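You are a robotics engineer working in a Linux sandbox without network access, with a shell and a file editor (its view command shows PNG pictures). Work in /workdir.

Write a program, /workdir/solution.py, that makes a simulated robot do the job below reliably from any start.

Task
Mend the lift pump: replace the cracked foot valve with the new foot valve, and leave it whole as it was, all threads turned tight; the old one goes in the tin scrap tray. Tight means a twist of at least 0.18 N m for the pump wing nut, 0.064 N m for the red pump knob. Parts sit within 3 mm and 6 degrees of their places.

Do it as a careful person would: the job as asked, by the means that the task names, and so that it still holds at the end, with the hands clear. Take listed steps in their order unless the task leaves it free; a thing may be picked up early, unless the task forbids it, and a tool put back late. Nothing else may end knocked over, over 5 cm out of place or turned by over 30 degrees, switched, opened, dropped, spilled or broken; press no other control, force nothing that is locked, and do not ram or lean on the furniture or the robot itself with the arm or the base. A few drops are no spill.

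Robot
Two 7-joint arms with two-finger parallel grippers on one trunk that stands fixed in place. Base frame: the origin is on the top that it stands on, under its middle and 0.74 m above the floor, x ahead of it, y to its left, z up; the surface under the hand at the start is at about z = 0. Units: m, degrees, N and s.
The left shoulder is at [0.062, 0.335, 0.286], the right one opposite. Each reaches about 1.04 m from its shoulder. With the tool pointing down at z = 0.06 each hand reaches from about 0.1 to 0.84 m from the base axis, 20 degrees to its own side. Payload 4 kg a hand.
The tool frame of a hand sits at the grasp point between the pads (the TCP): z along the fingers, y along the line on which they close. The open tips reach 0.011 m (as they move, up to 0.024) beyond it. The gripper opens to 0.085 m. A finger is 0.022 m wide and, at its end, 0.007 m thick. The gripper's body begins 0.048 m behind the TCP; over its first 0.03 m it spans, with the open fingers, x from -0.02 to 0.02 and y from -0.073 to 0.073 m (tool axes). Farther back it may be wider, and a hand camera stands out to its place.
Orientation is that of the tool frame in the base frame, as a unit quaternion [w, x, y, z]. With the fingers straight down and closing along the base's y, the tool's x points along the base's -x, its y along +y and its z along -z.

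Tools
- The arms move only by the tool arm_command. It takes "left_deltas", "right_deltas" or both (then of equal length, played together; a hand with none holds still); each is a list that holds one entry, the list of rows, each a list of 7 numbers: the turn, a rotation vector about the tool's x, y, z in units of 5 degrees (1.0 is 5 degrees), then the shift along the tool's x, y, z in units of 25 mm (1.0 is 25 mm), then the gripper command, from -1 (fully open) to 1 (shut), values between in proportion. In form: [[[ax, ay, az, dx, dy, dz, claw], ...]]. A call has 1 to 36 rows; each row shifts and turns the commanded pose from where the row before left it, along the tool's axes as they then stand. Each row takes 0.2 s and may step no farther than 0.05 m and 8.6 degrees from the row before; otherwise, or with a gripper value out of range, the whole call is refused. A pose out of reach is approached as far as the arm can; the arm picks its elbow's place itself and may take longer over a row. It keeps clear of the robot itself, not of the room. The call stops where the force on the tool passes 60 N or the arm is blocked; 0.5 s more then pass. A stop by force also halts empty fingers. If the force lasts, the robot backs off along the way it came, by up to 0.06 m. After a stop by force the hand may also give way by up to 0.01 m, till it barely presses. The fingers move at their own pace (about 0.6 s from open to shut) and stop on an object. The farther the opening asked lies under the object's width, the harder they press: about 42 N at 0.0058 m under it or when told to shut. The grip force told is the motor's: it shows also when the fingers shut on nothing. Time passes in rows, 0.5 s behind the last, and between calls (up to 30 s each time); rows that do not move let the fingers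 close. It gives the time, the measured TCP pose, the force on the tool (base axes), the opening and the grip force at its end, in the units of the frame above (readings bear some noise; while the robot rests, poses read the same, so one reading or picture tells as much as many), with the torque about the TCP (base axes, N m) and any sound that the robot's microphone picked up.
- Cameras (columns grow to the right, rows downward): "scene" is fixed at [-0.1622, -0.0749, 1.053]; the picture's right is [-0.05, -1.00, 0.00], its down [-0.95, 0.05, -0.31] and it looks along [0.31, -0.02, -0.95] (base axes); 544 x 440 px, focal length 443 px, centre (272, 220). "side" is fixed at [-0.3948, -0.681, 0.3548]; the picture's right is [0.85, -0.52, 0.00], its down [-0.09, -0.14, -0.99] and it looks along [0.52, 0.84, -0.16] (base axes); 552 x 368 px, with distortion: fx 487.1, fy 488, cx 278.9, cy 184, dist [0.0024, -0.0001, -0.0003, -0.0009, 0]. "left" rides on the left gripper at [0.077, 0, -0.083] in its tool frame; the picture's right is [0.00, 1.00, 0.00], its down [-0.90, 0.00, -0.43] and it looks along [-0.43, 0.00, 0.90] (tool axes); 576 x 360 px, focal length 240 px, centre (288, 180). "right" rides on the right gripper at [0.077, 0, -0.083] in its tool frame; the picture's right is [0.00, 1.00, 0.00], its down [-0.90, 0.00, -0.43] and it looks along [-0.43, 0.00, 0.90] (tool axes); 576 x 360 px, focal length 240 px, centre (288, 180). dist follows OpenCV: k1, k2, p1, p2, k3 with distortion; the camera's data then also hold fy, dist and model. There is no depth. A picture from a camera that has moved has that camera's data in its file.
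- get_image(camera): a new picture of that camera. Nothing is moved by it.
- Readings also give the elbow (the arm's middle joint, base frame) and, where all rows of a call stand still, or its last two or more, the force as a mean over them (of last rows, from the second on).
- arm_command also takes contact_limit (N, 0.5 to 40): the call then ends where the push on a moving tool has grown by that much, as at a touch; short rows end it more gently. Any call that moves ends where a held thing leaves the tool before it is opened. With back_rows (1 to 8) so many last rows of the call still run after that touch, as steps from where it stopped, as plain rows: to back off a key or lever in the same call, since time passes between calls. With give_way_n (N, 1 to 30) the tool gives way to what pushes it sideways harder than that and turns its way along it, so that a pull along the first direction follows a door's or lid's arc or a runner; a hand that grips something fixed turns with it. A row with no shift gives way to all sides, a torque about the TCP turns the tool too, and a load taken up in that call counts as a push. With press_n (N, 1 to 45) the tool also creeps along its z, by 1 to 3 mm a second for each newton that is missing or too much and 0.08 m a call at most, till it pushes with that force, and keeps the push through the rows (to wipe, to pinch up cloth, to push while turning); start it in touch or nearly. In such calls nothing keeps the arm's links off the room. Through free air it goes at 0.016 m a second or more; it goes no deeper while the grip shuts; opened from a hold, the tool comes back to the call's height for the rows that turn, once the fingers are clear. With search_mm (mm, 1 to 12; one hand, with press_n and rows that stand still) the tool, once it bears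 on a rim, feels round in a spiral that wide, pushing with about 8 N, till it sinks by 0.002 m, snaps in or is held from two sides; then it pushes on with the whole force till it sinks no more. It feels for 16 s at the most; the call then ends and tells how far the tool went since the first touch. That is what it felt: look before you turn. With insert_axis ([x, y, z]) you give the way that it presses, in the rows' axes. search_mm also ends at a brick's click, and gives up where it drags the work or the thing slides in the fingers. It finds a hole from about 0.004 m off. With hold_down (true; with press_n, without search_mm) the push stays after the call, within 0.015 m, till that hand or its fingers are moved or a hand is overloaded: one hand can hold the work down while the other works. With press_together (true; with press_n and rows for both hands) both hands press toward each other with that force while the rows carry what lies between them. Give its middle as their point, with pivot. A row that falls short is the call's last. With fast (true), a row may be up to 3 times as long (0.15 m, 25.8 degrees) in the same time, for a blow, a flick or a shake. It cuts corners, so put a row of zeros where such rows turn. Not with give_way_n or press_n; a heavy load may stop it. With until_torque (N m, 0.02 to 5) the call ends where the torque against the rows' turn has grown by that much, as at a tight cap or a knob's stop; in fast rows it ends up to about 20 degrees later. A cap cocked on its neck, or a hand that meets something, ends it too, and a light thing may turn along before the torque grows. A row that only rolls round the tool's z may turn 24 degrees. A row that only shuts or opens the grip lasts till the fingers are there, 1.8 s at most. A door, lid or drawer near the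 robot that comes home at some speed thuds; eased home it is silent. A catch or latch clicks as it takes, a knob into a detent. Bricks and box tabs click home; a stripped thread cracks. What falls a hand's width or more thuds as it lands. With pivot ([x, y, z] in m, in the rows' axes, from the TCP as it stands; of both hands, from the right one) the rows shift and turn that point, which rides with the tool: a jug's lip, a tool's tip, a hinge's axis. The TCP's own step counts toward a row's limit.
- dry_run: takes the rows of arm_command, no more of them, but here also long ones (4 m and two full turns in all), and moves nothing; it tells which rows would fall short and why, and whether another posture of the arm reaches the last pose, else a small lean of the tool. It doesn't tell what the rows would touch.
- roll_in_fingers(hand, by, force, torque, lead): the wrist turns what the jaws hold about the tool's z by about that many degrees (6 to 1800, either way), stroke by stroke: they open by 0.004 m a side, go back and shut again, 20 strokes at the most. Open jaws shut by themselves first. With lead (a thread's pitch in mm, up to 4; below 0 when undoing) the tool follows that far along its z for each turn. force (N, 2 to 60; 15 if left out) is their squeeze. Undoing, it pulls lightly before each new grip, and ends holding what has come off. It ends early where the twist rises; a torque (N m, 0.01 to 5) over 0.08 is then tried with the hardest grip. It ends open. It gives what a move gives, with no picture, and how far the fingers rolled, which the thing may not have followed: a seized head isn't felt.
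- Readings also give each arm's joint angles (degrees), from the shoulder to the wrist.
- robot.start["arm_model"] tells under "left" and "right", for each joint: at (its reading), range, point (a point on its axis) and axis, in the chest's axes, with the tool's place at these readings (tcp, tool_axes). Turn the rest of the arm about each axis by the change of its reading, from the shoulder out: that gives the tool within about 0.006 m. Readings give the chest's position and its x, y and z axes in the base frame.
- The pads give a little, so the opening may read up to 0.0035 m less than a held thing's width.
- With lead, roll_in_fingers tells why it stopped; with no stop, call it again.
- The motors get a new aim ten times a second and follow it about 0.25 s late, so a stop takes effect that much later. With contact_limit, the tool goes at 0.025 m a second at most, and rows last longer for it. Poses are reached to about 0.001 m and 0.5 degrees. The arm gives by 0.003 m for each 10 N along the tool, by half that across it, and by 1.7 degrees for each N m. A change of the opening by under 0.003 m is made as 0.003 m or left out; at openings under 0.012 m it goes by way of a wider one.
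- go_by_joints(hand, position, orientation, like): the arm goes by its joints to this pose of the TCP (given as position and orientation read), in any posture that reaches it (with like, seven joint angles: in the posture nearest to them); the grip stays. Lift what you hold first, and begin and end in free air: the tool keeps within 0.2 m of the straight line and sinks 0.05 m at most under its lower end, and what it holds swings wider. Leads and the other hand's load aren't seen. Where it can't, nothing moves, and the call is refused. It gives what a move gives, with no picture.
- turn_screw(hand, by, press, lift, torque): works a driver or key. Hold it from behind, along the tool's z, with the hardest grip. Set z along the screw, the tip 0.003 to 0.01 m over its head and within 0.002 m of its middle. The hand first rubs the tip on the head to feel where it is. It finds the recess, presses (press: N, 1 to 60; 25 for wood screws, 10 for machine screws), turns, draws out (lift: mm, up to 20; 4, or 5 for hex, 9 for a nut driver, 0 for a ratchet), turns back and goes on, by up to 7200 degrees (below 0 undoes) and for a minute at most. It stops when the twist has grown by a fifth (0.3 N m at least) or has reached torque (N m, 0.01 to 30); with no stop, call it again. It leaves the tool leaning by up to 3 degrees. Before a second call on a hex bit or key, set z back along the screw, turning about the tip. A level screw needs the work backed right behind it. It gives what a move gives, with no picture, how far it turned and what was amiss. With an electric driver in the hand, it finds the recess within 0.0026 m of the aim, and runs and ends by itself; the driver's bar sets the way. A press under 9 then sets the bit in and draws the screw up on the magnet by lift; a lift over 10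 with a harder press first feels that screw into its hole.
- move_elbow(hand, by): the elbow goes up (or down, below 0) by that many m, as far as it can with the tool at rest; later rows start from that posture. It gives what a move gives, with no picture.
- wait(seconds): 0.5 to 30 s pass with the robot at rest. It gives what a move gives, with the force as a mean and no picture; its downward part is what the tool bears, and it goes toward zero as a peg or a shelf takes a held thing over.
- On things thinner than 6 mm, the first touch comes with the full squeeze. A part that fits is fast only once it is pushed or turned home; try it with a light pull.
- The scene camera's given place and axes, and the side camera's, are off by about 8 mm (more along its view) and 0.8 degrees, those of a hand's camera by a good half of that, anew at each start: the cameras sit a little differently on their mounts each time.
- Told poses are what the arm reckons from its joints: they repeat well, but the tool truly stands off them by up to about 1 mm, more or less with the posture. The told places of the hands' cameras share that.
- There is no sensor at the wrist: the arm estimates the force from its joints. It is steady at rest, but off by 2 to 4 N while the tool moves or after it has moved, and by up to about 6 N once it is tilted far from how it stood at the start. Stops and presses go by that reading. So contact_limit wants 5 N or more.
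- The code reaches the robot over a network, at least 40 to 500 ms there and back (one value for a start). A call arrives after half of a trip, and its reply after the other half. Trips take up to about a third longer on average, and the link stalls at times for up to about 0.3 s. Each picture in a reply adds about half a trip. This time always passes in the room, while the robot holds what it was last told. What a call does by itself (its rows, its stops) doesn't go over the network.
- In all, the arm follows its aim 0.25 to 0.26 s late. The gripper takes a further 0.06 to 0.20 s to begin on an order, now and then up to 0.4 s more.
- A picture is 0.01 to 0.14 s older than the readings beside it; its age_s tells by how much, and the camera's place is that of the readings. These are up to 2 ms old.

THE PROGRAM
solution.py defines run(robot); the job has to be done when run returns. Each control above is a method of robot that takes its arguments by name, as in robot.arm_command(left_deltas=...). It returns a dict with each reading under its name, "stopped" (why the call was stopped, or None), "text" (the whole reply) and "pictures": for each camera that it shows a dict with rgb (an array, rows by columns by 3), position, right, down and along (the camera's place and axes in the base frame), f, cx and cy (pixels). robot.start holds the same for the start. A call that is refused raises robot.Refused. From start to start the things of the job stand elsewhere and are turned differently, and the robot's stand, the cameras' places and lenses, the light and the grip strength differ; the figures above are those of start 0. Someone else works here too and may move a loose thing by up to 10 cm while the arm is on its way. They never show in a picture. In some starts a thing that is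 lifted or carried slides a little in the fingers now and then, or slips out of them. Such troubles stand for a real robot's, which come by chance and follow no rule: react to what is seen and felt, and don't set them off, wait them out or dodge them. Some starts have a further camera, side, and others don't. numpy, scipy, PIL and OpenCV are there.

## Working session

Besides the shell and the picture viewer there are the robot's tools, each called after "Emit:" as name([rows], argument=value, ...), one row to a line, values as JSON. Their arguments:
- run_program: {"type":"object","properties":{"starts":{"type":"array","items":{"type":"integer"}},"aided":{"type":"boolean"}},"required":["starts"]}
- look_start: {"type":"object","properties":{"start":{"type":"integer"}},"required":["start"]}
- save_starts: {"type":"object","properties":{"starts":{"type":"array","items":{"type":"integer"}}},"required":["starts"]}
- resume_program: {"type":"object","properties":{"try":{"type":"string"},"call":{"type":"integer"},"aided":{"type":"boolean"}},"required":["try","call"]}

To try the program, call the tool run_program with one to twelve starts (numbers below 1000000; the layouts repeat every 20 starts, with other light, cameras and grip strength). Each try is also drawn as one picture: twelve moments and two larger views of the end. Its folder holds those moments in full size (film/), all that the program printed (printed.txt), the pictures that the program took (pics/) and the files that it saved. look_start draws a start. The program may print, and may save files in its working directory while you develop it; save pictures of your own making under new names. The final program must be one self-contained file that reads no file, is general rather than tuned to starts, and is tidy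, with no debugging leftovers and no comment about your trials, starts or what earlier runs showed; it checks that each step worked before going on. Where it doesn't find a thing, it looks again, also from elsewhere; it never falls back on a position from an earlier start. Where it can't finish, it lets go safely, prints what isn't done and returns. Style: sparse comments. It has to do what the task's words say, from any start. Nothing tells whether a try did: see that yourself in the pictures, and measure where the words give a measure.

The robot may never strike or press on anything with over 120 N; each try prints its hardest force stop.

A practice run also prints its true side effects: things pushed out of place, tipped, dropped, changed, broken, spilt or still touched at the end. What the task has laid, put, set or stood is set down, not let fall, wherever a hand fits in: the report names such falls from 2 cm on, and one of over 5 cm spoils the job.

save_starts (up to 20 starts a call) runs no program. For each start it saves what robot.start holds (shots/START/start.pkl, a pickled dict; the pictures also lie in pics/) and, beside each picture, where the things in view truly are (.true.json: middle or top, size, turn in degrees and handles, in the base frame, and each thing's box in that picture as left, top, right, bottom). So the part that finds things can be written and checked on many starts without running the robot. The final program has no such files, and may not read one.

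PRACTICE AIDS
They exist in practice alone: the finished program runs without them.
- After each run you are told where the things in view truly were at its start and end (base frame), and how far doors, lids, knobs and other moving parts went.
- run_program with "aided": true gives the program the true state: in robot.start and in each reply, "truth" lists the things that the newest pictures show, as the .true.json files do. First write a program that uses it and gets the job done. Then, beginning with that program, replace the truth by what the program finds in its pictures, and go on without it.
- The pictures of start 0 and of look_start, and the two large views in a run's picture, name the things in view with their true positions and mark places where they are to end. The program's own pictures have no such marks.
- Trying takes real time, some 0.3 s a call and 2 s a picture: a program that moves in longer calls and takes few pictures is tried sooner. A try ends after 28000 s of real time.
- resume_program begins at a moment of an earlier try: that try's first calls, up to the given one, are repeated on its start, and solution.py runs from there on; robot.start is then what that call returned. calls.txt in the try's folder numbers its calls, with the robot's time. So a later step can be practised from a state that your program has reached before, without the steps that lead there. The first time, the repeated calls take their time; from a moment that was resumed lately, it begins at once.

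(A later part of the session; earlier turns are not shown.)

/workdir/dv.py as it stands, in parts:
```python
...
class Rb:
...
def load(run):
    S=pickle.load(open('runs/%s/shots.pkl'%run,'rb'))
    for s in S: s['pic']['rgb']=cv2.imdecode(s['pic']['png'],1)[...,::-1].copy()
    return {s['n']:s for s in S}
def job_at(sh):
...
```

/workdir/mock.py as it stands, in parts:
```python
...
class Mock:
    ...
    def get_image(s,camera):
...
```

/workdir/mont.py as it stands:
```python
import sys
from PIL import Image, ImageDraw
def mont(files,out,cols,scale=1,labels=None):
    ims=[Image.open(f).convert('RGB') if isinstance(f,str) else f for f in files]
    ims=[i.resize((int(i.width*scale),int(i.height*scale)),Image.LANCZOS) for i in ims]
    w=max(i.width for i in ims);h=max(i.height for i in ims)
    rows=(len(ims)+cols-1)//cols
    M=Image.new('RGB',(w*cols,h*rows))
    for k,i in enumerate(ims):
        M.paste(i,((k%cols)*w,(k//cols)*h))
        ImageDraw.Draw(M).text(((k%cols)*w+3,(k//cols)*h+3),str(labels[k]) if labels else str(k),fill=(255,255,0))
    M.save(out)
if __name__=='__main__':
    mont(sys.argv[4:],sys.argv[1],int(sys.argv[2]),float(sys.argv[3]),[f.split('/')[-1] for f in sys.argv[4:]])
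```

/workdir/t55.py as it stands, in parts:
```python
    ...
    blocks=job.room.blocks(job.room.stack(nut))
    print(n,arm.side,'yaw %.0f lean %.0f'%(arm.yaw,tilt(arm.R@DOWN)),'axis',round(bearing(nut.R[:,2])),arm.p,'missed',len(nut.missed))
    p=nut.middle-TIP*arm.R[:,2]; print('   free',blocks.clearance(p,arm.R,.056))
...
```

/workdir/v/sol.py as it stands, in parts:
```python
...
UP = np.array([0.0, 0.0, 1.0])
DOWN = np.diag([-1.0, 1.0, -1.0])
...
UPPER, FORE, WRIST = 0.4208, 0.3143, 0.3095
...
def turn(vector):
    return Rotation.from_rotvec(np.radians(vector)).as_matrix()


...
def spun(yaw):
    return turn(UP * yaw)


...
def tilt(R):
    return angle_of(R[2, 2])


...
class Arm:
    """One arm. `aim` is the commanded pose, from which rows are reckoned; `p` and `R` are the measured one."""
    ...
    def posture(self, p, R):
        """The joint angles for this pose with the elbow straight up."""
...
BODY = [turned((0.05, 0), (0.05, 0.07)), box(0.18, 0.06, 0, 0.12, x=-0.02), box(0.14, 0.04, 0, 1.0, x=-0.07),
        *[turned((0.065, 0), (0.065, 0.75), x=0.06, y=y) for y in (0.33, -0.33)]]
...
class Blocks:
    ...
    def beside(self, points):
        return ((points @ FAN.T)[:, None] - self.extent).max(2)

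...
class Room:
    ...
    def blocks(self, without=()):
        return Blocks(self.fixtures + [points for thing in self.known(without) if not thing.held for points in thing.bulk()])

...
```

View /workdir/runs/056_start5/film.png

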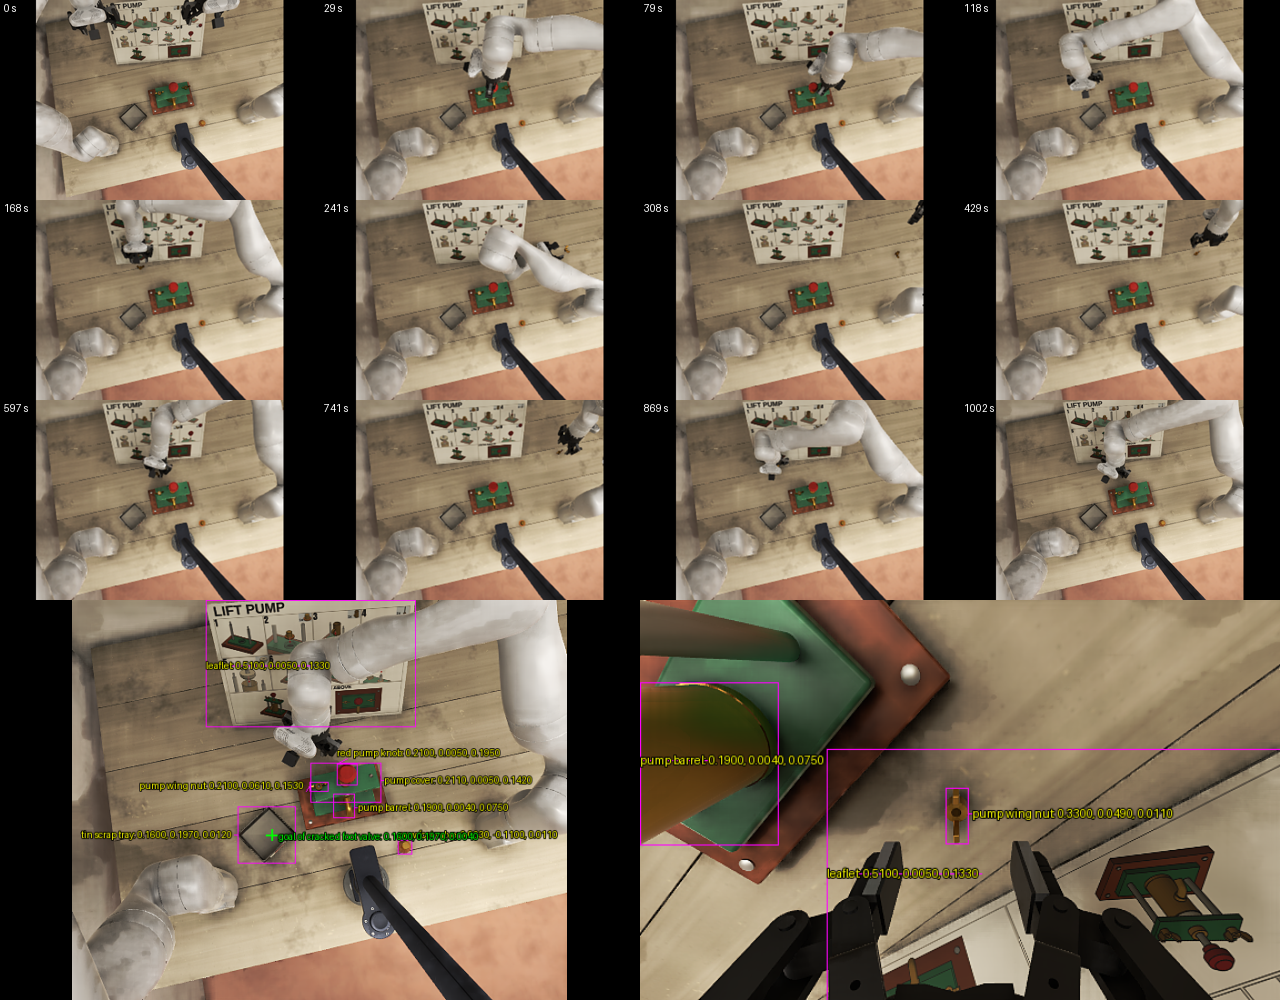

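```bash
cd /workdir && ls runs/056_start5 && sed -n '1,3p' runs/056_start5/calls.txt | cut -c1-300; grep -nE "^ *(361|362|363|364|365|498|499|500|501)\b" runs/056_start5/calls.txt | cut -c1-400; cat src/z_dev.py | sed -n 1,80p
```

```text
calls.txt
film
film.png
log.txt
pics
printed.txt
shots.pkl
snaps.pkl
solution.py
1 0.2 s dry_run
2 6.0 s arm_command
3 6.3 s dry_run
361:361 649.5 s arm_command
362:362 649.8 s dry_run
363:363 653.0 s arm_command
364:364 653.9 s arm_command
365:365 656.3 s arm_command
498:498 888.4 s arm_command
499:499 890.5 s arm_command
500:500 891.9 s arm_command
501:501 893.4 s arm_command


import base64, pickle, time, traceback
SNAP = None
HOOK = None
LOG = open('log.txt', 'w')


class Spy:
    def __init__(s, robot):
        s.r, s.n, s.t, s.truth, s.shots, s.job, s.snaps, s.tag = robot, 0, 0, None, [], None, {}, ''
        s.start, s.Refused, s.last = robot.start, robot.Refused, {}

    def __getattr__(s, name):
        def f(**k):
            try:
                r = getattr(s.r, name)(**k)
            except s.Refused as e:
                s.n += 1
                log('REFUSED', name, str(e)[:300])
                raise
            s.n += 1
            s.t, s.reply = r.get('time_s', s.t), r if 'right_position' in r else getattr(s, 'reply', None)
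            if name == 'get_image':
                s.truth, pic = r.get('truth'), dict(r['pictures'][k['camera']])
                pic['png'] = cv2.imencode('.png', pic.pop('rgb')[..., ::-1])[1]
                arm = next((a for a in s.job.arms if a.side == k['camera']), None)
                for o in s.truth or []:
                    if 'centre' in o and 'nut' not in o['name']:
                        old = s.last.get(o['name'])
                        if old and apart(old['centre'], o['centre']) > 0.006 and abs(old['centre'][2] - o['centre'][2]) < 0.03 and max(old['foot_top_z'][0], o['foot_top_z'][0]) < 0.002:
                            log('MOVED?', o['name'], old['centre'], old['yaw'], old['tilt'], o['centre'], o['yaw'], o['tilt'])
                        s.last[o['name']] = o
                s.shots.append(dict(n=s.n, tag=s.tag, side=k['camera'], pic=pic, truth=s.truth, state=state(s.job), t=s.t,
                                    p=arm and arm.p, R=arm and arm.R, gap=arm and arm.gap))
            elif r.get('stopped'):
                log('   stop:', r['stopped'][:150])
            if name == 'dry_run' and any('short' in key for key in r):
                log('   dry:', r['text'][:300].replace('\n', ' '))
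            heard = re.search(r'(?i)(sound|heard|microphone)[^\n]*', r.get('text', '')) if name != 'get_image' else None
            if heard:
                log('   sound:', heard.group(0)[:100])
            return r
        return f


def log(*a):
    print(SPY.n, '%.0fs' % SPY.t, *a, file=LOG, flush=True)


def state(job):
    keep = lambda o, skip: {k: v for k, v in o.__dict__.items() if k not in skip}
    return pickle.dumps(dict(things=[keep(t, ()) for t in job.room.things], arms=[dict(keep(a, ('robot', 'load')), load=a.load and a.load.name) for a in job.arms],
                             mounts=job.eyes.mounts, worker=job.worker and job.worker.side, active=job.active and job.active.side))


def restore(job, blob):
    S = pickle.loads(blob)
    for t, d in zip(job.room.things, S['things']):
        t.__dict__.update(d)
    for a, d in zip(job.arms, S['arms']):
        a.__dict__.update(d, load=next((t for t in job.room.things if t.name == d['load']), None))
    by = {a.side: a for a in job.arms}
    job.eyes.mounts.update(S['mounts'])
    job.worker, job.active = by.get(S['worker']), by.get(S['active'])


def off(thing):
    key = {'pump': 'pump cover', 'scrap tray': 'tin scrap tray', 'cracked valve': 'cracked', 'new valve': 'new foot', 'barrel': 'barrel',
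           'plunger': 'pump plunger', 'leaflet': 'leaflet'}.get(thing.name, 'wing nut')
    me = '%s %s y%.0f t%.0f' % (thing.name, np.round(thing.p * 1000, 1), thing.yaw, tilt(thing.R))
    c = [o for o in SPY.truth or [] if key in o['name'] and 'centre' in o]
    if not c:
        return me
    o = min(c, key=lambda o: np.linalg.norm(o['centre'] - thing.p))
    mid = thing.p + thing.R @ {'barrel': (0, -0.0195, 0.045), 'plunger': (0, 0, 0.067), 'wing nut': (0, 0, 0.011), 'cracked': (0, 0, 0.011), 'new foot': (0, 0, 0.011),
                               'pump plunger': (0, 0, 0.067), 'pump cover': (0, 0, 0.142), 'tin scrap tray': (0, 0, 0.012), 'leaflet': (0, 0, 0.133)}[key]
    yaw = next((q['yaw'] for q in SPY.truth if 'cover' in q['name']), o['yaw']) if thing.name == 'plunger' else o['yaw']
    return me + ' ERR %s dy%.1f (true y%.0f t%.0f)' % (np.round((mid - o['centre']) * 1000, 1), wrap(thing.yaw - yaw, 180), yaw, o['tilt'])
```

```bash
cd /workdir && cat dv.py | head -40; cat > t58.py <<'EOF'
from dv import *
import sys
np.set_printoptions(precision=3,suppress=True)
for run in sys.argv[1:]:
    try: S=load(run)
    except FileNotFoundError: print('no shots',run); continue
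    for n,s in S.items():
        if s['tag'].startswith('check_grip'):
            job,v=job_at(s); arm=job.active
            if tilt(arm.R@DOWN)<40: continue
            w=arm.p-WRIST*arm.R[:,2]; e=np.array(arm.elbow)
            B=job.room.blocks()
            best=[]
            for name,a,b in(('fore',w,e),('upper',e,arm.shoulder)):
                pts=np.linspace(a,b,12)-UP*.04*np.linspace(1,0,12)[:,None]*(name=='fore')
                G=np.maximum(B.beside(pts),pts[:,2:3]-B.top)[:,len(BODY):]
                i,j=np.unravel_index(G.argmin(),G.shape); best.append('%s d%.0f at%d top%.3f'%(name,1000*G.min(),i,B.top[len(BODY)+j]))
            print(run,n,arm.side[0],arm.p,'wrist',w,'elbow',e,'j',np.round(arm.joints).astype(int),'want',np.round(arm.posture(arm.p,arm.R)).astype(int),'|',' ; '.join(best))
EOF
python3 t58.py 056_start5 056_start2 056_start13 056_start17 055_start13
```

```text
"""helpers for dev shots"""
import numpy as np, cv2, pickle, types, sys
from PIL import Image, ImageDraw
from mont import mont
exec(''.join(open('src/%s.py'%n).read() for n in ('a_base','b_parts','c_eyes','d_room','e_job')))
class Rb:
    Refused=Exception
    start={s+k:v for s in('left','right') for k,v in(('_orientation',[1,0,0,0]),('_position',[0,0,0]),('_wrist_force',[0,0,0]),('_finger_gap',0),('_joint angles',[0]*7),('_elbow',[0,0,0]))}; start['stopped']=None
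    def get_image(s,camera): return dict(pictures={camera:s.pic})
def load(run):
    S=pickle.load(open('runs/%s/shots.pkl'%run,'rb'))
    for s in S: s['pic']['rgb']=cv2.imdecode(s['pic']['png'],1)[...,::-1].copy()
    return {s['n']:s for s in S}
def job_at(sh):
    rb=Rb(); job=Job(rb); S=pickle.loads(sh['state'])
    for t,d in zip(job.room.things,S['things']):
        keep=t.shapes; t.__dict__.update(d)
        if not isinstance(t,Plunger): t.shapes=keep
    for a,d in zip(job.arms,S['arms']): a.__dict__.update(d,load=next((t for t in job.room.things if t.name==d['load']),None))
    by={a.side:a for a in job.arms}; job.eyes.mounts.update(S['mounts']); job.worker,job.active=by.get(S['worker']),by.get(S['active'])
    rb.pic=sh['pic']; v=job.eyes.look(by.get(sh['side'])); v.rgb=sh['pic']['rgb']
    return job,v
def overlay(v,shapes,crop=None,k=2,cover=True,layers=False):
    src=v.rgb
    if layers:
        c=v.colours; src=np.clip((c[...,0:1]*(0,200,0)+c[...,1:2]*(220,0,0)+c[...,2:3]*(230,200,0)+c[...,3:4]*(120,120,255)+v.glare[...,None]*(90,90,90)),0,255).astype(np.uint8)
    im=cv2.resize(src,None,fx=k,fy=k,interpolation=cv2.INTER_CUBIC)
    for pts,c in list(shapes)+([(p,5) for p in v.cover] if cover else []):
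        h=cv2.convexHull(np.round(np.clip(v.project(pts)*k-.5,-3e4,3e4)*8).astype(np.int32))
        cv2.polylines(im,[h],True,[(255,255,0),(0,255,255),(0,0,255),(255,0,255),(255,255,255),(255,0,0)][c],1,cv2.LINE_AA,3)
    if crop is not None: x,y,w,h=[int(c*k) for c in crop]; im=im[max(y,0):max(y,0)+h,max(x,0):max(x,0)+w]
    return Image.fromarray(im)
def around(v,thing,r=50):
    c=v.project(thing.p+thing.R@centre_of(thing.points)); return (c[0]-r,c[1]-r,2*r,2*r)
def sheet(ims,cols,out='v/a.png',labels=None):
    w=max(i.width for i in ims); h=max(i.height for i in ims); M=Image.new('RGB',(w*cols,h*-(-len(ims)//cols)))
    for k,i in enumerate(ims):
        M.paste(i,(k%cols*w,k//cols*h))
        if labels: ImageDraw.Draw(M).text((k%cols*w+2,k//cols*h+2),str(labels[k]),fill=(255,255,255))
    M.save(out)
056_start5 126 r [ 0.37  -0.399  0.072] wrist [ 0.297 -0.128  0.204] elbow [ 0.243 -0.011  0.491] j [  61   60   28  131   56   40 -173] want [ 41  57   0 130   0  62 -63] | fore d78 at1 top0.142 ; upper d184 at6 top0.210
056_start5 160 r [ 0.372 -0.403  0.072] wrist [ 0.299 -0.133  0.203] elbow [ 0.252 -0.017  0.492] j [  59   60   26  132   58   41 -175] want [ 40  57   0 131   0  62 -63] | fore d81 at2 top0.142 ; upper d186 at6 top0.210
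056_start5 221 r [ 0.372 -0.403  0.072] wrist [ 0.299 -0.132  0.204] elbow [ 0.244 -0.011  0.489] j [  61   61   28  132   57   39 -173] want [ 41  57   0 131   0  62 -63] | fore d81 at2 top0.142 ; upper d184 at6 top0.210
056_start5 393 r [ 0.373 -0.403  0.072] wrist [ 0.3   -0.132  0.204] elbow [ 0.247 -0.013  0.49 ] j [  60   61   28  131   57   40 -173] want [ 41  57   0 130   0  62 -63] | fore d81 at2 top0.142 ; upper d184 at6 top0.210
056_start5 497 r [ 0.368 -0.398  0.073] wrist [ 0.294 -0.128  0.204] elbow [ 0.24  -0.01   0.491] j [  62   60   28  132   56   40 -173] want [ 42  57   0 131   0  62 -63] | fore d76 at1 top0.142 ; upper d184 at6 top0.210
056_start5 531 r [ 0.371 -0.326  0.079] wrist [ 0.316 -0.118  0.3  ] elbow [ 0.238 -0.121  0.605] j [  51   40   15  129   49   42 -158] want [ 41  40   0 128   0  50 -77] | fore d118 at0 top0.142 ; upper d231 at8 top0.142
056_start2 126 r [ 0.37  -0.044  0.073] wrist [0.229 0.198 0.204] elbow [0.117 0.05  0.458] j [  82   66   18   82   30   82 -146] want [  73   65    0   81    0   90 -103] | fore d81 at3 top0.163 ; upper d170 at5 top0.210
056_start2 212 r [ 0.37  -0.043  0.073] wrist [0.23  0.2   0.204] elbow [0.116 0.051 0.456] j [  82   66   19   82   30   82 -145] want [  73   65    0   80    0   90 -104] | fore d80 at3 top0.163 ; upper d169 at5 top0.210
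056_start2 298 r [ 0.369 -0.043  0.073] wrist [0.228 0.2   0.203] elbow [0.113 0.052 0.455] j [  83   66   19   82   29   82 -145] want [  73   65    0   80    0   90 -103] | fore d79 at3 top0.163 ; upper d168 at5 top0.210
056_start2 406 r [0.367 0.006 0.073] wrist [0.226 0.248 0.204] elbow [0.114 0.061 0.431] j [  83   70   19   70   28   89 -142] want [  74   69    0   68    0   97 -108] | fore d102 at4 top0.163 ; upper d155 at5 top0.210
056_start2 439 r [ 0.369 -0.044  0.073] wrist [0.23  0.199 0.205] elbow [0.112 0.051 0.456] j [  83   66   20   82   29   82 -145] want [  73   65    0   80    0   90 -104] | fore d81 at3 top0.163 ; upper d169 at5 top0.210
056_start13 130 l [ 0.339 -0.002  0.072] wrist [ 0.199 -0.245  0.203] elbow [ 0.092 -0.062  0.436] j [  86   69   20   73   26   89 -143] want [  77   68    0   71    0   96 -111] | fore d141 at0 top0.022 ; upper d147 at6 top0.210
056_start13 222 r [ 0.383 -0.34   0.072] wrist [ 0.242 -0.098  0.203] elbow [0.153 0.035 0.473] j [  77   63   33  134   60   33 -175] want [ 53  58   0 133   0  61 -59] | fore d71 at2 top0.150 ; upper d193 at5 top0.210
056_start13 338 r [ 0.384 -0.34   0.072] wrist [ 0.242 -0.098  0.203] elbow [0.148 0.037 0.471] j [  78   63   34  134   59   33 -174] want [ 53  57   0 133   0  61 -59] | fore d70 at2 top0.150 ; upper d193 at5 top0.210
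056_start13 427 r [ 0.384 -0.34   0.073] wrist [ 0.243 -0.097  0.204] elbow [0.144 0.039 0.47 ] j [  78   64   35  134   58   32 -173] want [ 53  57   0 133   0  61 -59] | fore d70 at2 top0.150 ; upper d193 at5 top0.210
056_start13 489 r [ 0.335 -0.22   0.08 ] wrist [ 0.179 -0.064  0.298] elbow [ 0.138 -0.072  0.609] j [  74   40   12  136   62   40 -169] want [ 67  40   0 135   0  47 -68] | fore d103 at0 top0.210 ; upper d252 at5 top0.210
056_start13 522 r [ 0.384 -0.34   0.072] wrist [ 0.244 -0.097  0.203] elbow [0.149 0.037 0.471] j [  77   63   34  134   59   33 -173] want [ 53  57   0 133   0  62 -59] | fore d70 at2 top0.150 ; upper d193 at5 top0.210
056_start17 194 l [0.401 0.154 0.072] wrist [ 0.26  -0.089  0.204] elbow [ 0.158 -0.023  0.493] j [  75   60   17  102   40   67 -154] want [ 65  59   0 101   0  77 -88] | fore d112 at3 top0.142 ; upper d151 at7 top0.210
056_start17 260 r [0.337 0.095 0.072] wrist [ 0.478 -0.147  0.204] elbow [ 0.41  -0.232  0.498] j [ 16  60 -10 103 -70  60 158] want [ 24  59   0 103   0  68  63] | fore d84 at0 top0.099 ; upper d266 at0 top0.232
056_start17 321 r [0.338 0.094 0.072] wrist [ 0.479 -0.149  0.203] elbow [ 0.403 -0.217  0.501] j [ 19  59  -6 103 -72  64 160] want [ 24  59   0 103   0  68  63] | fore d85 at0 top0.099 ; upper d267 at0 top0.265
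056_start17 383 r [0.338 0.094 0.072] wrist [ 0.478 -0.149  0.203] elbow [ 0.406 -0.222  0.5  ] j [ 18  60  -8 103 -72  63 159] want [ 24  59   0 103   0  68  63] | fore d85 at0 top0.099 ; upper d267 at0 top0.265
055_start13 70 r [ 0.33  -0.248  0.073] wrist [0.328 0.033 0.202] elbow [ 0.231 -0.009  0.498] j [  63   60   14  105   26   74 -160] want [  54   59    0  104    0   80 -108] | fore d74 at4 top0.210 ; upper d200 at5 top0.210
055_start13 132 r [ 0.33  -0.248  0.072] wrist [0.329 0.033 0.203] elbow [ 0.226 -0.006  0.497] j [  64   60   16  105   25   73 -159] want [  54   59    0  104    0   79 -108] | fore d74 at4 top0.210 ; upper d199 at5 top0.210
055_start13 220 r [ 0.329 -0.248  0.072] wrist [0.329 0.032 0.203] elbow [ 0.235 -0.013  0.5  ] j [  62   59   13  105   26   74 -161] want [  54   59    0  104    0   79 -108] | fore d76 at4 top0.210 ; upper d201 at5 top0.210
055_start13 325 r [ 0.33  -0.245  0.072] wrist [0.329 0.036 0.203] elbow [ 0.233 -0.011  0.499] j [  62   59   13  104   26   74 -161] want [  54   59    0  103    0   80 -109] | fore d75 at4 top0.210 ; upper d201 at5 top0.210
055_start13 385 r [ 0.33  -0.244  0.073] wrist [0.329 0.036 0.204] elbow [ 0.23  -0.009  0.498] j [  63   60   14  104   25   74 -159] want [  54   59    0  103    0   80 -108] | fore d75 at4 top0.210 ; upper d200 at5 top0.210
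055_start13 416 r [ 0.33  -0.248  0.072] wrist [0.33  0.033 0.202] elbow [0.175 0.027 0.476] j [  73   63   30  105   15   69 -147] want [  54   59    0  103    0   80 -108] | fore d63 at3 top0.210 ; upper d190 at5 top0.210
055_start13 478 r [ 0.33  -0.248  0.073] wrist [0.331 0.033 0.204] elbow [ 0.237 -0.014  0.5  ] j [  62   59   13  104   26   74 -161] want [  54   59    0  103    0   80 -108] | fore d76 at4 top0.210 ; upper d201 at5 top0.210
055_start13 589 r [ 0.33  -0.244  0.072] wrist [0.33  0.036 0.203] elbow [ 0.226 -0.006  0.497] j [  64   60   15  104   24   74 -159] want [  54   59    0  103    0   80 -109] | fore d75 at4 top0.210 ; upper d199 at5 top0.210
```

```bash
cd /workdir && cat > solution.py <<'EOF'
import cv2, numpy as np
def run(robot):
    print(robot.start['text'][:1500])
    for cam in ('scene','side','right'):
        try:
            r=robot.get_image(camera=cam); cv2.imwrite('probe_%s.png'%cam,r['pictures'][cam]['rgb'][...,::-1])
        except robot.Refused as e: print(e)
    print([(o['name'],o.get('centre'),o.get('yaw')) for o in r.get('truth',[])])
EOF
```

```text
(no output)
```

Emit:
resume_program(try="056_start5", call=363, aided=true)

```text
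start 5: the program ran to its end; ended at 654 s after 3 calls; force stops 0; side effects: pump nut1 is still touched; pump knob is still touched; picture: runs/057_start5/film.png
truly, at the start (base frame, m): new foot valve middle [0.063, -0.11, 0.011], turned -47.0 degrees; pump barrel middle [0.19, 0.005, 0.075], turned -90.0 degrees; pump plunger middle [0.21, 0.005, 0.119], turned -90.0 degrees; white rod guide middle [0.21, 0.005, 0.123], turned -90.0 degrees; pump cover middle [0.21, 0.005, 0.142], turned -90.0 degrees; pump wing nut middle [0.21, 0.061, 0.153], turned -90.0 degrees; pump wing nut middle [0.21, -0.051, 0.153], turned -90.0 degrees; red pump knob middle [0.21, 0.005, 0.195], turned -90.0 degrees; tin scrap tray top [0.16, 0.197, 0.004], turned -58.0 degrees; leaflet middle [0.505, 0.006, 0.133], turned -97.0 degrees; tin scrap tray middle [0.16, 0.197, 0.012], turned -58.0 degrees
truly, at the end (base frame, m): new foot valve middle [0.063, -0.11, 0.011], turned -47.0 degrees; pump barrel middle [0.19, 0.005, 0.075], turned -90.0 degrees; pump plunger middle [0.21, 0.005, 0.119], turned -93.0 degrees; white rod guide middle [0.21, 0.005, 0.123], turned -90.0 degrees; pump cover middle [0.211, 0.005, 0.142], turned -89.0 degrees; pump wing nut middle [0.21, 0.061, 0.153], turned -89.0 degrees; pump wing nut middle [0.373, -0.412, 0.065], turned -180.0 degrees; red pump knob middle [0.212, 0.007, 0.195], turned -93.0 degrees; tin scrap tray top [0.16, 0.197, 0.004], turned -58.0 degrees; leaflet middle [0.506, 0.006, 0.133], turned -97.0 degrees
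time_s: 653.0
left_position: [0.4822, 0.3349, 0.6088]
left_orientation: [0.001, 0.844, 0.0, 0.536]
left_wrist_force: [-0.5, -0.2, -0.8]
left_ft_torque: [-0.17, -0.5, -0.08]
left_finger_gap: 0.085
left_grasp_force: 0.0
left_joint angles: [0.7, -23.2, 1.5, 100.8, -0.7, 37.5, 1.3]
left_elbow: [-0.1051, 0.3369, 0.6729]
right_position: [0.3701, -0.4001, 0.0754]
right_orientation: [0.317, 0.67, -0.523, 0.421]
right_wrist_force: [2.2, 2.8, -2.7]
right_ft_torque: [-0.38, 0.03, -0.33]
right_finger_gap: 0.0374
right_grasp_force: 31.5
right_joint angles: [86.7, 86.9, 71.8, 133.0, -37.9, 28.1, -73.6]
right_elbow: [0.094, 0.089, 0.3029]
right joints allow a turn about the tool's z of: [130.0, -360.0]
the right forearm leant on something, up to 54 N
chest position: [0.0001, 0.0, 0.2858]
chest axes: [[1.0, 0.0, 0.0001], [0.0, 1.0, 0.0], [-0.0001, 0.0, 1.0]]
hardest press of base, trunk or arm so far: 50 N
stops so far: 1
stopped in row 10 (right hand): the arm was blocked (forearm on something outside); the commanded pose is now the measured one
[('new foot valve', [0.063, -0.11, 0.011], -47.0), ('pump barrel', [0.19, 0.005, 0.075], -90.0), ('pump plunger', [0.21, 0.005, 0.119], -93.0), ('white rod guide', [0.21, 0.005, 0.123], -90.0), ('pump cover', [0.211, 0.005, 0.142], -89.0), ('pump wing nut', [0.21, 0.061, 0.153], -89.0), ('pump wing nut', [0.373, -0.412, 0.065], -180.0), ('red pump knob', [0.211, 0.007, 0.195], -93.0), ('tin scrap tray', None, -58.0), ('leaflet', [0.506, 0.006, 0.133], -97.0)]
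```

```bash
cd /workdir && ls runs/057_start5 && python3 -c "
import pickle,pprint
s=pickle.load(open('shots/5/start.pkl','rb')); pprint.pprint(s['arm_model']['right'],width=200)"
```

```text
calls.txt
film
film.png
pics
printed.txt
probe_right.png
probe_scene.png
probe_side.png
solution.py
{'at': [17.56, 8.36, -21.64, 81.18, 3.09, 91.0, 141.04],
 'axis': [[0.0, 0.0, 1.0], [-0.3017, 0.9534, 0.0], [-0.1386, -0.0439, -0.9894], [-0.6283, 0.7761, 0.0536], [-0.7777, -0.6283, -0.0181], [-0.6284, 0.7779, -0.0003], [-0.0007, -0.0001, 1.0]],
 'point': [[0.06, -0.33, -0.1283], [0.0616, -0.3351, 0.0], [0.0927, -0.332, 0.2082], [0.1179, -0.3178, 0.4167], [0.276, -0.1819, 0.4208], [0.3582, -0.1152, 0.4227], [0.3583, -0.115, 0.2552]],
 'range': [[-175.0, 175.0], [-126.0, 126.0], [-175.0, 175.0], [2.0, 145.0], [-175.0, 175.0], [-117.0, 117.0], [-175.0, 175.0]],
 'slides': [False, False, False, False, False, False, False],
 'tcp': [0.3584, -0.115, 0.1132],
 'tool_axes': [[-1.0, 0.0004, -0.0007], [0.0004, 1.0, 0.0001], [0.0007, 0.0001, -1.0]]}
```

View /workdir/runs/057_start5/probe_scene.png

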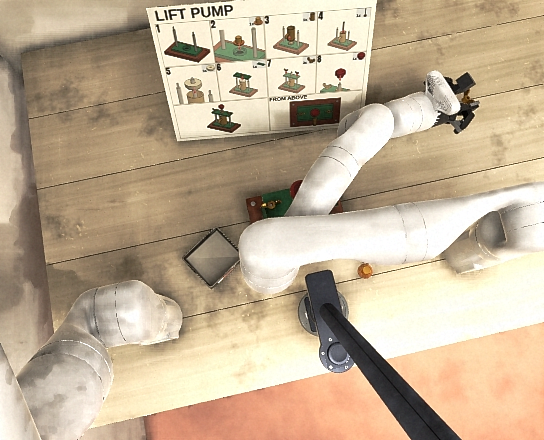

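```bash
cd /workdir && export OMP_NUM_THREADS=1 OPENBLAS_NUM_THREADS=1 && cat > t59.py <<'EOF'
from dv import *
import sys,glob
np.set_printoptions(precision=3,suppress=True)
def full(arm,p,R):
    j=arm.posture(p,R); F=spun(arm.sign*j[0])@turn([0,j[1]+j[3],0])
    return Rotation.from_matrix(F.T@R).as_euler('ZYZ',degrees=True)
seen=set()
for run in sys.argv[1:]:
    run=run.replace('runs/','')
    try: S=pickle.load(open('runs/%s/shots.pkl'%run,'rb'))
    except FileNotFoundError: continue
    for k,s in enumerate(S):
        if s['tag'].startswith('check_grip'):
            st=pickle.loads(s['state']); d=next(a for a in st['arms'] if a['side']==s['side'])
            arm=Arm(Rb(),s['side']); arm.__dict__.update(d)
            if tilt(arm.R@DOWN)<40 and len(seen)>2: continue
            key=(run,tuple(np.round(arm.joints,-1)))
            if key in seen: continue
            seen.add(key)
            print(run,s['n'],arm.side[0],'lean %.0f'%tilt(arm.R@DOWN),'j',np.round(arm.joints).astype(int),'want',np.round(arm.posture(arm.p,arm.R)).astype(int),'zyz',np.round(full(arm,arm.p,arm.R)).astype(int),'ez %.3f'%arm.elbow[2])
EOF
python3 t59.py runs/056_start* runs/055_start* runs/050_start* runs/052_start* runs/049_start*
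```

```text
056_start13 87 r lean 35 j [ 59  62 -13  62  24  91  15] want [65 62  0 61  0 90 34] zyz [-14  90 159] ez 0.484
056_start13 130 l lean 65 j [  86   69   20   73   26   89 -143] want [  77   68    0   71    0   96 -111] zyz [39 96 27] ez 0.436
056_start13 192 r lean 16 j [ 53  34  -2 119  -4  11  10] want [ 55  34   0 118   0  11   5] zyz [  7  11 168] ez 0.633
056_start13 222 r lean 65 j [  77   63   33  134   60   33 -175] want [ 53  58   0 133   0  61 -59] zyz [-72  61  11] ez 0.473
056_start13 427 r lean 65 j [  78   64   35  134   58   32 -173] want [ 53  57   0 133   0  61 -59] zyz [-72  61  11] ez 0.470
056_start13 489 r lean 45 j [  74   40   12  136   62   40 -169] want [ 67  40   0 135   0  47 -68] zyz [-64  47  -7] ez 0.609
056_start17 194 l lean 65 j [  75   60   17  102   40   67 -154] want [ 65  59   0 101   0  77 -88] zyz [50 77 16] ez 0.493
056_start17 260 r lean 65 j [ 16  60 -10 103 -70  60 158] want [ 24  59   0 103   0  68  63] zyz [76 68 19] ez 0.498
056_start2 126 r lean 65 j [  82   66   18   82   30   82 -146] want [  73   65    0   81    0   90 -103] zyz [-42  90 -25] ez 0.458
056_start2 298 r lean 65 j [  83   66   19   82   29   82 -145] want [  73   65    0   80    0   90 -103] zyz [-42  90 -25] ez 0.455
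056_start2 406 r lean 65 j [  83   70   19   70   28   89 -142] want [  74   69    0   68    0   97 -108] zyz [-41  97 -29] ez 0.431
056_start5 126 r lean 65 j [  61   60   28  131   56   40 -173] want [ 41  57   0 130   0  62 -63] zyz [-67  62   8] ez 0.491
056_start5 160 r lean 65 j [  59   60   26  132   58   41 -175] want [ 40  57   0 131   0  62 -63] zyz [-68  62   8] ez 0.492
056_start5 531 r lean 44 j [  51   40   15  129   49   42 -158] want [ 41  40   0 128   0  50 -77] zyz [-55  50 -14] ez 0.605
055_start10 103 r lean 65 j [ 18  63 -12  92 -29  81 156] want [ 27  62   0  92   0  85 107] zyz [37 85 17] ez 0.480
055_start10 218 r lean 65 j [  64   87   51   34    4  101 -116] want [  53   83    0   31    0  109 -105] zyz [-49 109 -49] ez 0.304
055_start10 321 l lean 65 j [  84   59   14  105   75   56 -159] want [ 76  59   0 104   0  66 -59] zyz [82 66 19] ez 0.499
055_start13 70 r lean 65 j [  63   60   14  105   26   74 -160] want [  54   59    0  104    0   80 -108] zyz [-33  80 -10] ez 0.498
055_start13 132 r lean 65 j [  64   60   16  105   25   73 -159] want [  54   59    0  104    0   79 -108] zyz [-33  79 -10] ez 0.497
055_start13 416 r lean 65 j [  73   63   30  105   15   69 -147] want [  54   59    0  103    0   80 -108] zyz [-33  80 -10] ez 0.476
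055_start2 148 r lean 65 j [  72   61   14   96   30   77 -156] want [  63   61    0   95    0   84 -106] zyz [-37  84 -16] ez 0.487
055_start2 248 l lean 65 j [  92   70   37   81   16   78 -133] want [  73   66    0   79    0   91 -104] zyz [42 91 25] ez 0.424
055_start3 71 l lean 65 j [  87   64   16   87   51   67 -144] want [ 78  63   0  86   0  77 -78] zyz [62 77 30] ez 0.470
055_start3 174 l lean 65 j [  93   67   28   88   42   60 -138] want [ 78  64   0  86   0  77 -77] zyz [63 77 29] ez 0.449
055_start3 420 l lean 65 j [  87   64   15   87   52   68 -144] want [ 78  64   0  85   0  78 -78] zyz [61 78 30] ez 0.469
055_start3 602 r lean 65 j [  82   57   12  122   72   56 -175] want [ 74  57   0 121   0  66 -62] zyz [-75  66  -3] ez 0.515
050_start1 172 r lean 65 j [  92   56   22  131   52   48 -172] want [ 76  54   0 129   0  63 -67] zyz [-60  63   3] ez 0.522
050_start11 124 r lean 60 j [  98   59  -19   91   68   85 -155] want [110  57   0  91   0  74 -79] zyz [-58  74 -31] ez 0.505
050_start18 207 r lean 65 j [  99   61   19   91   67   55 -143] want [ 88  60   0  89   0  68 -60] zyz [-78  68 -33] ez 0.488
050_start19 124 r lean 65 j [  54   59   16   97   44   70 -150] want [ 45  59   0  96   0  79 -86] zyz [-53  79 -22] ez 0.500
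050_start19 294 r lean 65 j [  78   80   28   42   24  100 -126] want [  69   80    0   40    0  107 -106] zyz [-47 107 -45] ez 0.353
050_start2 215 l lean 54 j [ 27  49 -14  96 -62  50 131] want [37 47  0 96  0 58 58] zyz [-71  58 -45] ez 0.565
050_start2 356 r lean 61 j [ 44  82 -20  34 -27 104 128] want [ 50  81   0  33   0 109 109] zyz [ 45 109  47] ez 0.348
050_start3 160 l lean 65 j [ 102   60    9   93   42   78 -153] want [ 96  60   0  92   0  83 -93] zyz [48 83 23] ez 0.497
050_start3 315 l lean 64 j [ 101   62   18   93   41   70 -147] want [ 90  61   0  92   0  80 -87] zyz [52 80 24] ez 0.482
050_start3 360 r lean 42 j [ 107   45   27  113   48   33 -130] want [ 89  43   0 111   0  48 -63] zyz [-65  48 -36] ez 0.581
050_start3 457 l lean 65 j [  82   64   13   84   55   68 -143] want [ 75  64   0  83   0  77 -75] zyz [64 77 33] ez 0.470
050_start5 140 r lean 57 j [  72   52   32  122   32   48 -148] want [ 50  48   0 120   0  64 -83] zyz [-50  64 -10] ez 0.545
052_start10 149 r lean 65 j [ 19  63 -11  92 -30  81 157] want [ 27  62   0  92   0  85 107] zyz [37 85 17] ez 0.480
052_start13 108 r lean 65 j [  59   58   15  127   52   52 -174] want [ 49  57   0 126   0  63 -71] zyz [-58  63   3] ez 0.509
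052_start2 136 r lean 65 j [  89   86   47   35   10   97 -115] want [  78   83    0   31    0  106 -100] zyz [-52 106 -52] ez 0.314
052_start2 280 r lean 65 j [ 35  82 -38  46 -13  99 126] want [ 47  77   0  46   0 107 110] zyz [ 44 107  40] ez 0.349
052_start2 312 r lean 44 j [ 12  44 -11 114 -54  46 146] want [ 21  43   0 114   0  51  70] zyz [61 51 29] ez 0.590
052_start2 370 r lean 65 j [  88   85   42   35   14   97 -116] want [  78   83    0   31    0  106 -100] zyz [-52 106 -53] ez 0.321
052_start3 165 l lean 61 j [  86   61   15   88   50   65 -142] want [ 78  61   0  87   0  74 -78] zyz [60 74 32] ez 0.488
049_start0 172 l lean 65 j [  63   54   14  115   41   65 -162] want [ 55  54   0 114   0  73 -86] zyz [47 73 10] ez 0.530
049_start14 241 r lean 60 j [  74   54   30  116   30   55 -149] want [ 54  51   0 115   0  69 -87] zyz [-46  69 -11] ez 0.529
049_start14 298 r lean 55 j [  88   50   24  115   29   58 -150] want [ 72  48   0 114   0  68 -94] zyz [-41  68 -15] ez 0.557
049_start15 421 r lean 63 j [  59   59   18   96   39   70 -148] want [ 48  58   0  95   0  80 -89] zyz [-50  80 -23] ez 0.503
049_start16 127 r lean 52 j [  56   49   16  103   26   69 -150] want [  47   49    0  102    0   75 -107] zyz [-34  75 -20] ez 0.558
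049_start17 160 l lean 65 j [ 102   62   35  113   46   45 -149] want [ 78  57   0 111   0  69 -69] zyz [67 69 13] ez 0.482
049_start17 265 r lean 62 j [  79   61   33   97   19   70 -139] want [  59   57    0   95    0   82 -102] zyz [-39  82 -20] ez 0.488
049_start9 136 r lean 65 j [  81   61   24   93   21   80 -147] want [  66   59    0   92    0   88 -111] zyz [-35  88 -18] ez 0.487
049_start9 370 l lean 65 j [ 21  59  -9 103 -75  61 159] want [ 28  59   0 103   0  67  60] zyz [-80  67 -20] ez 0.502
```

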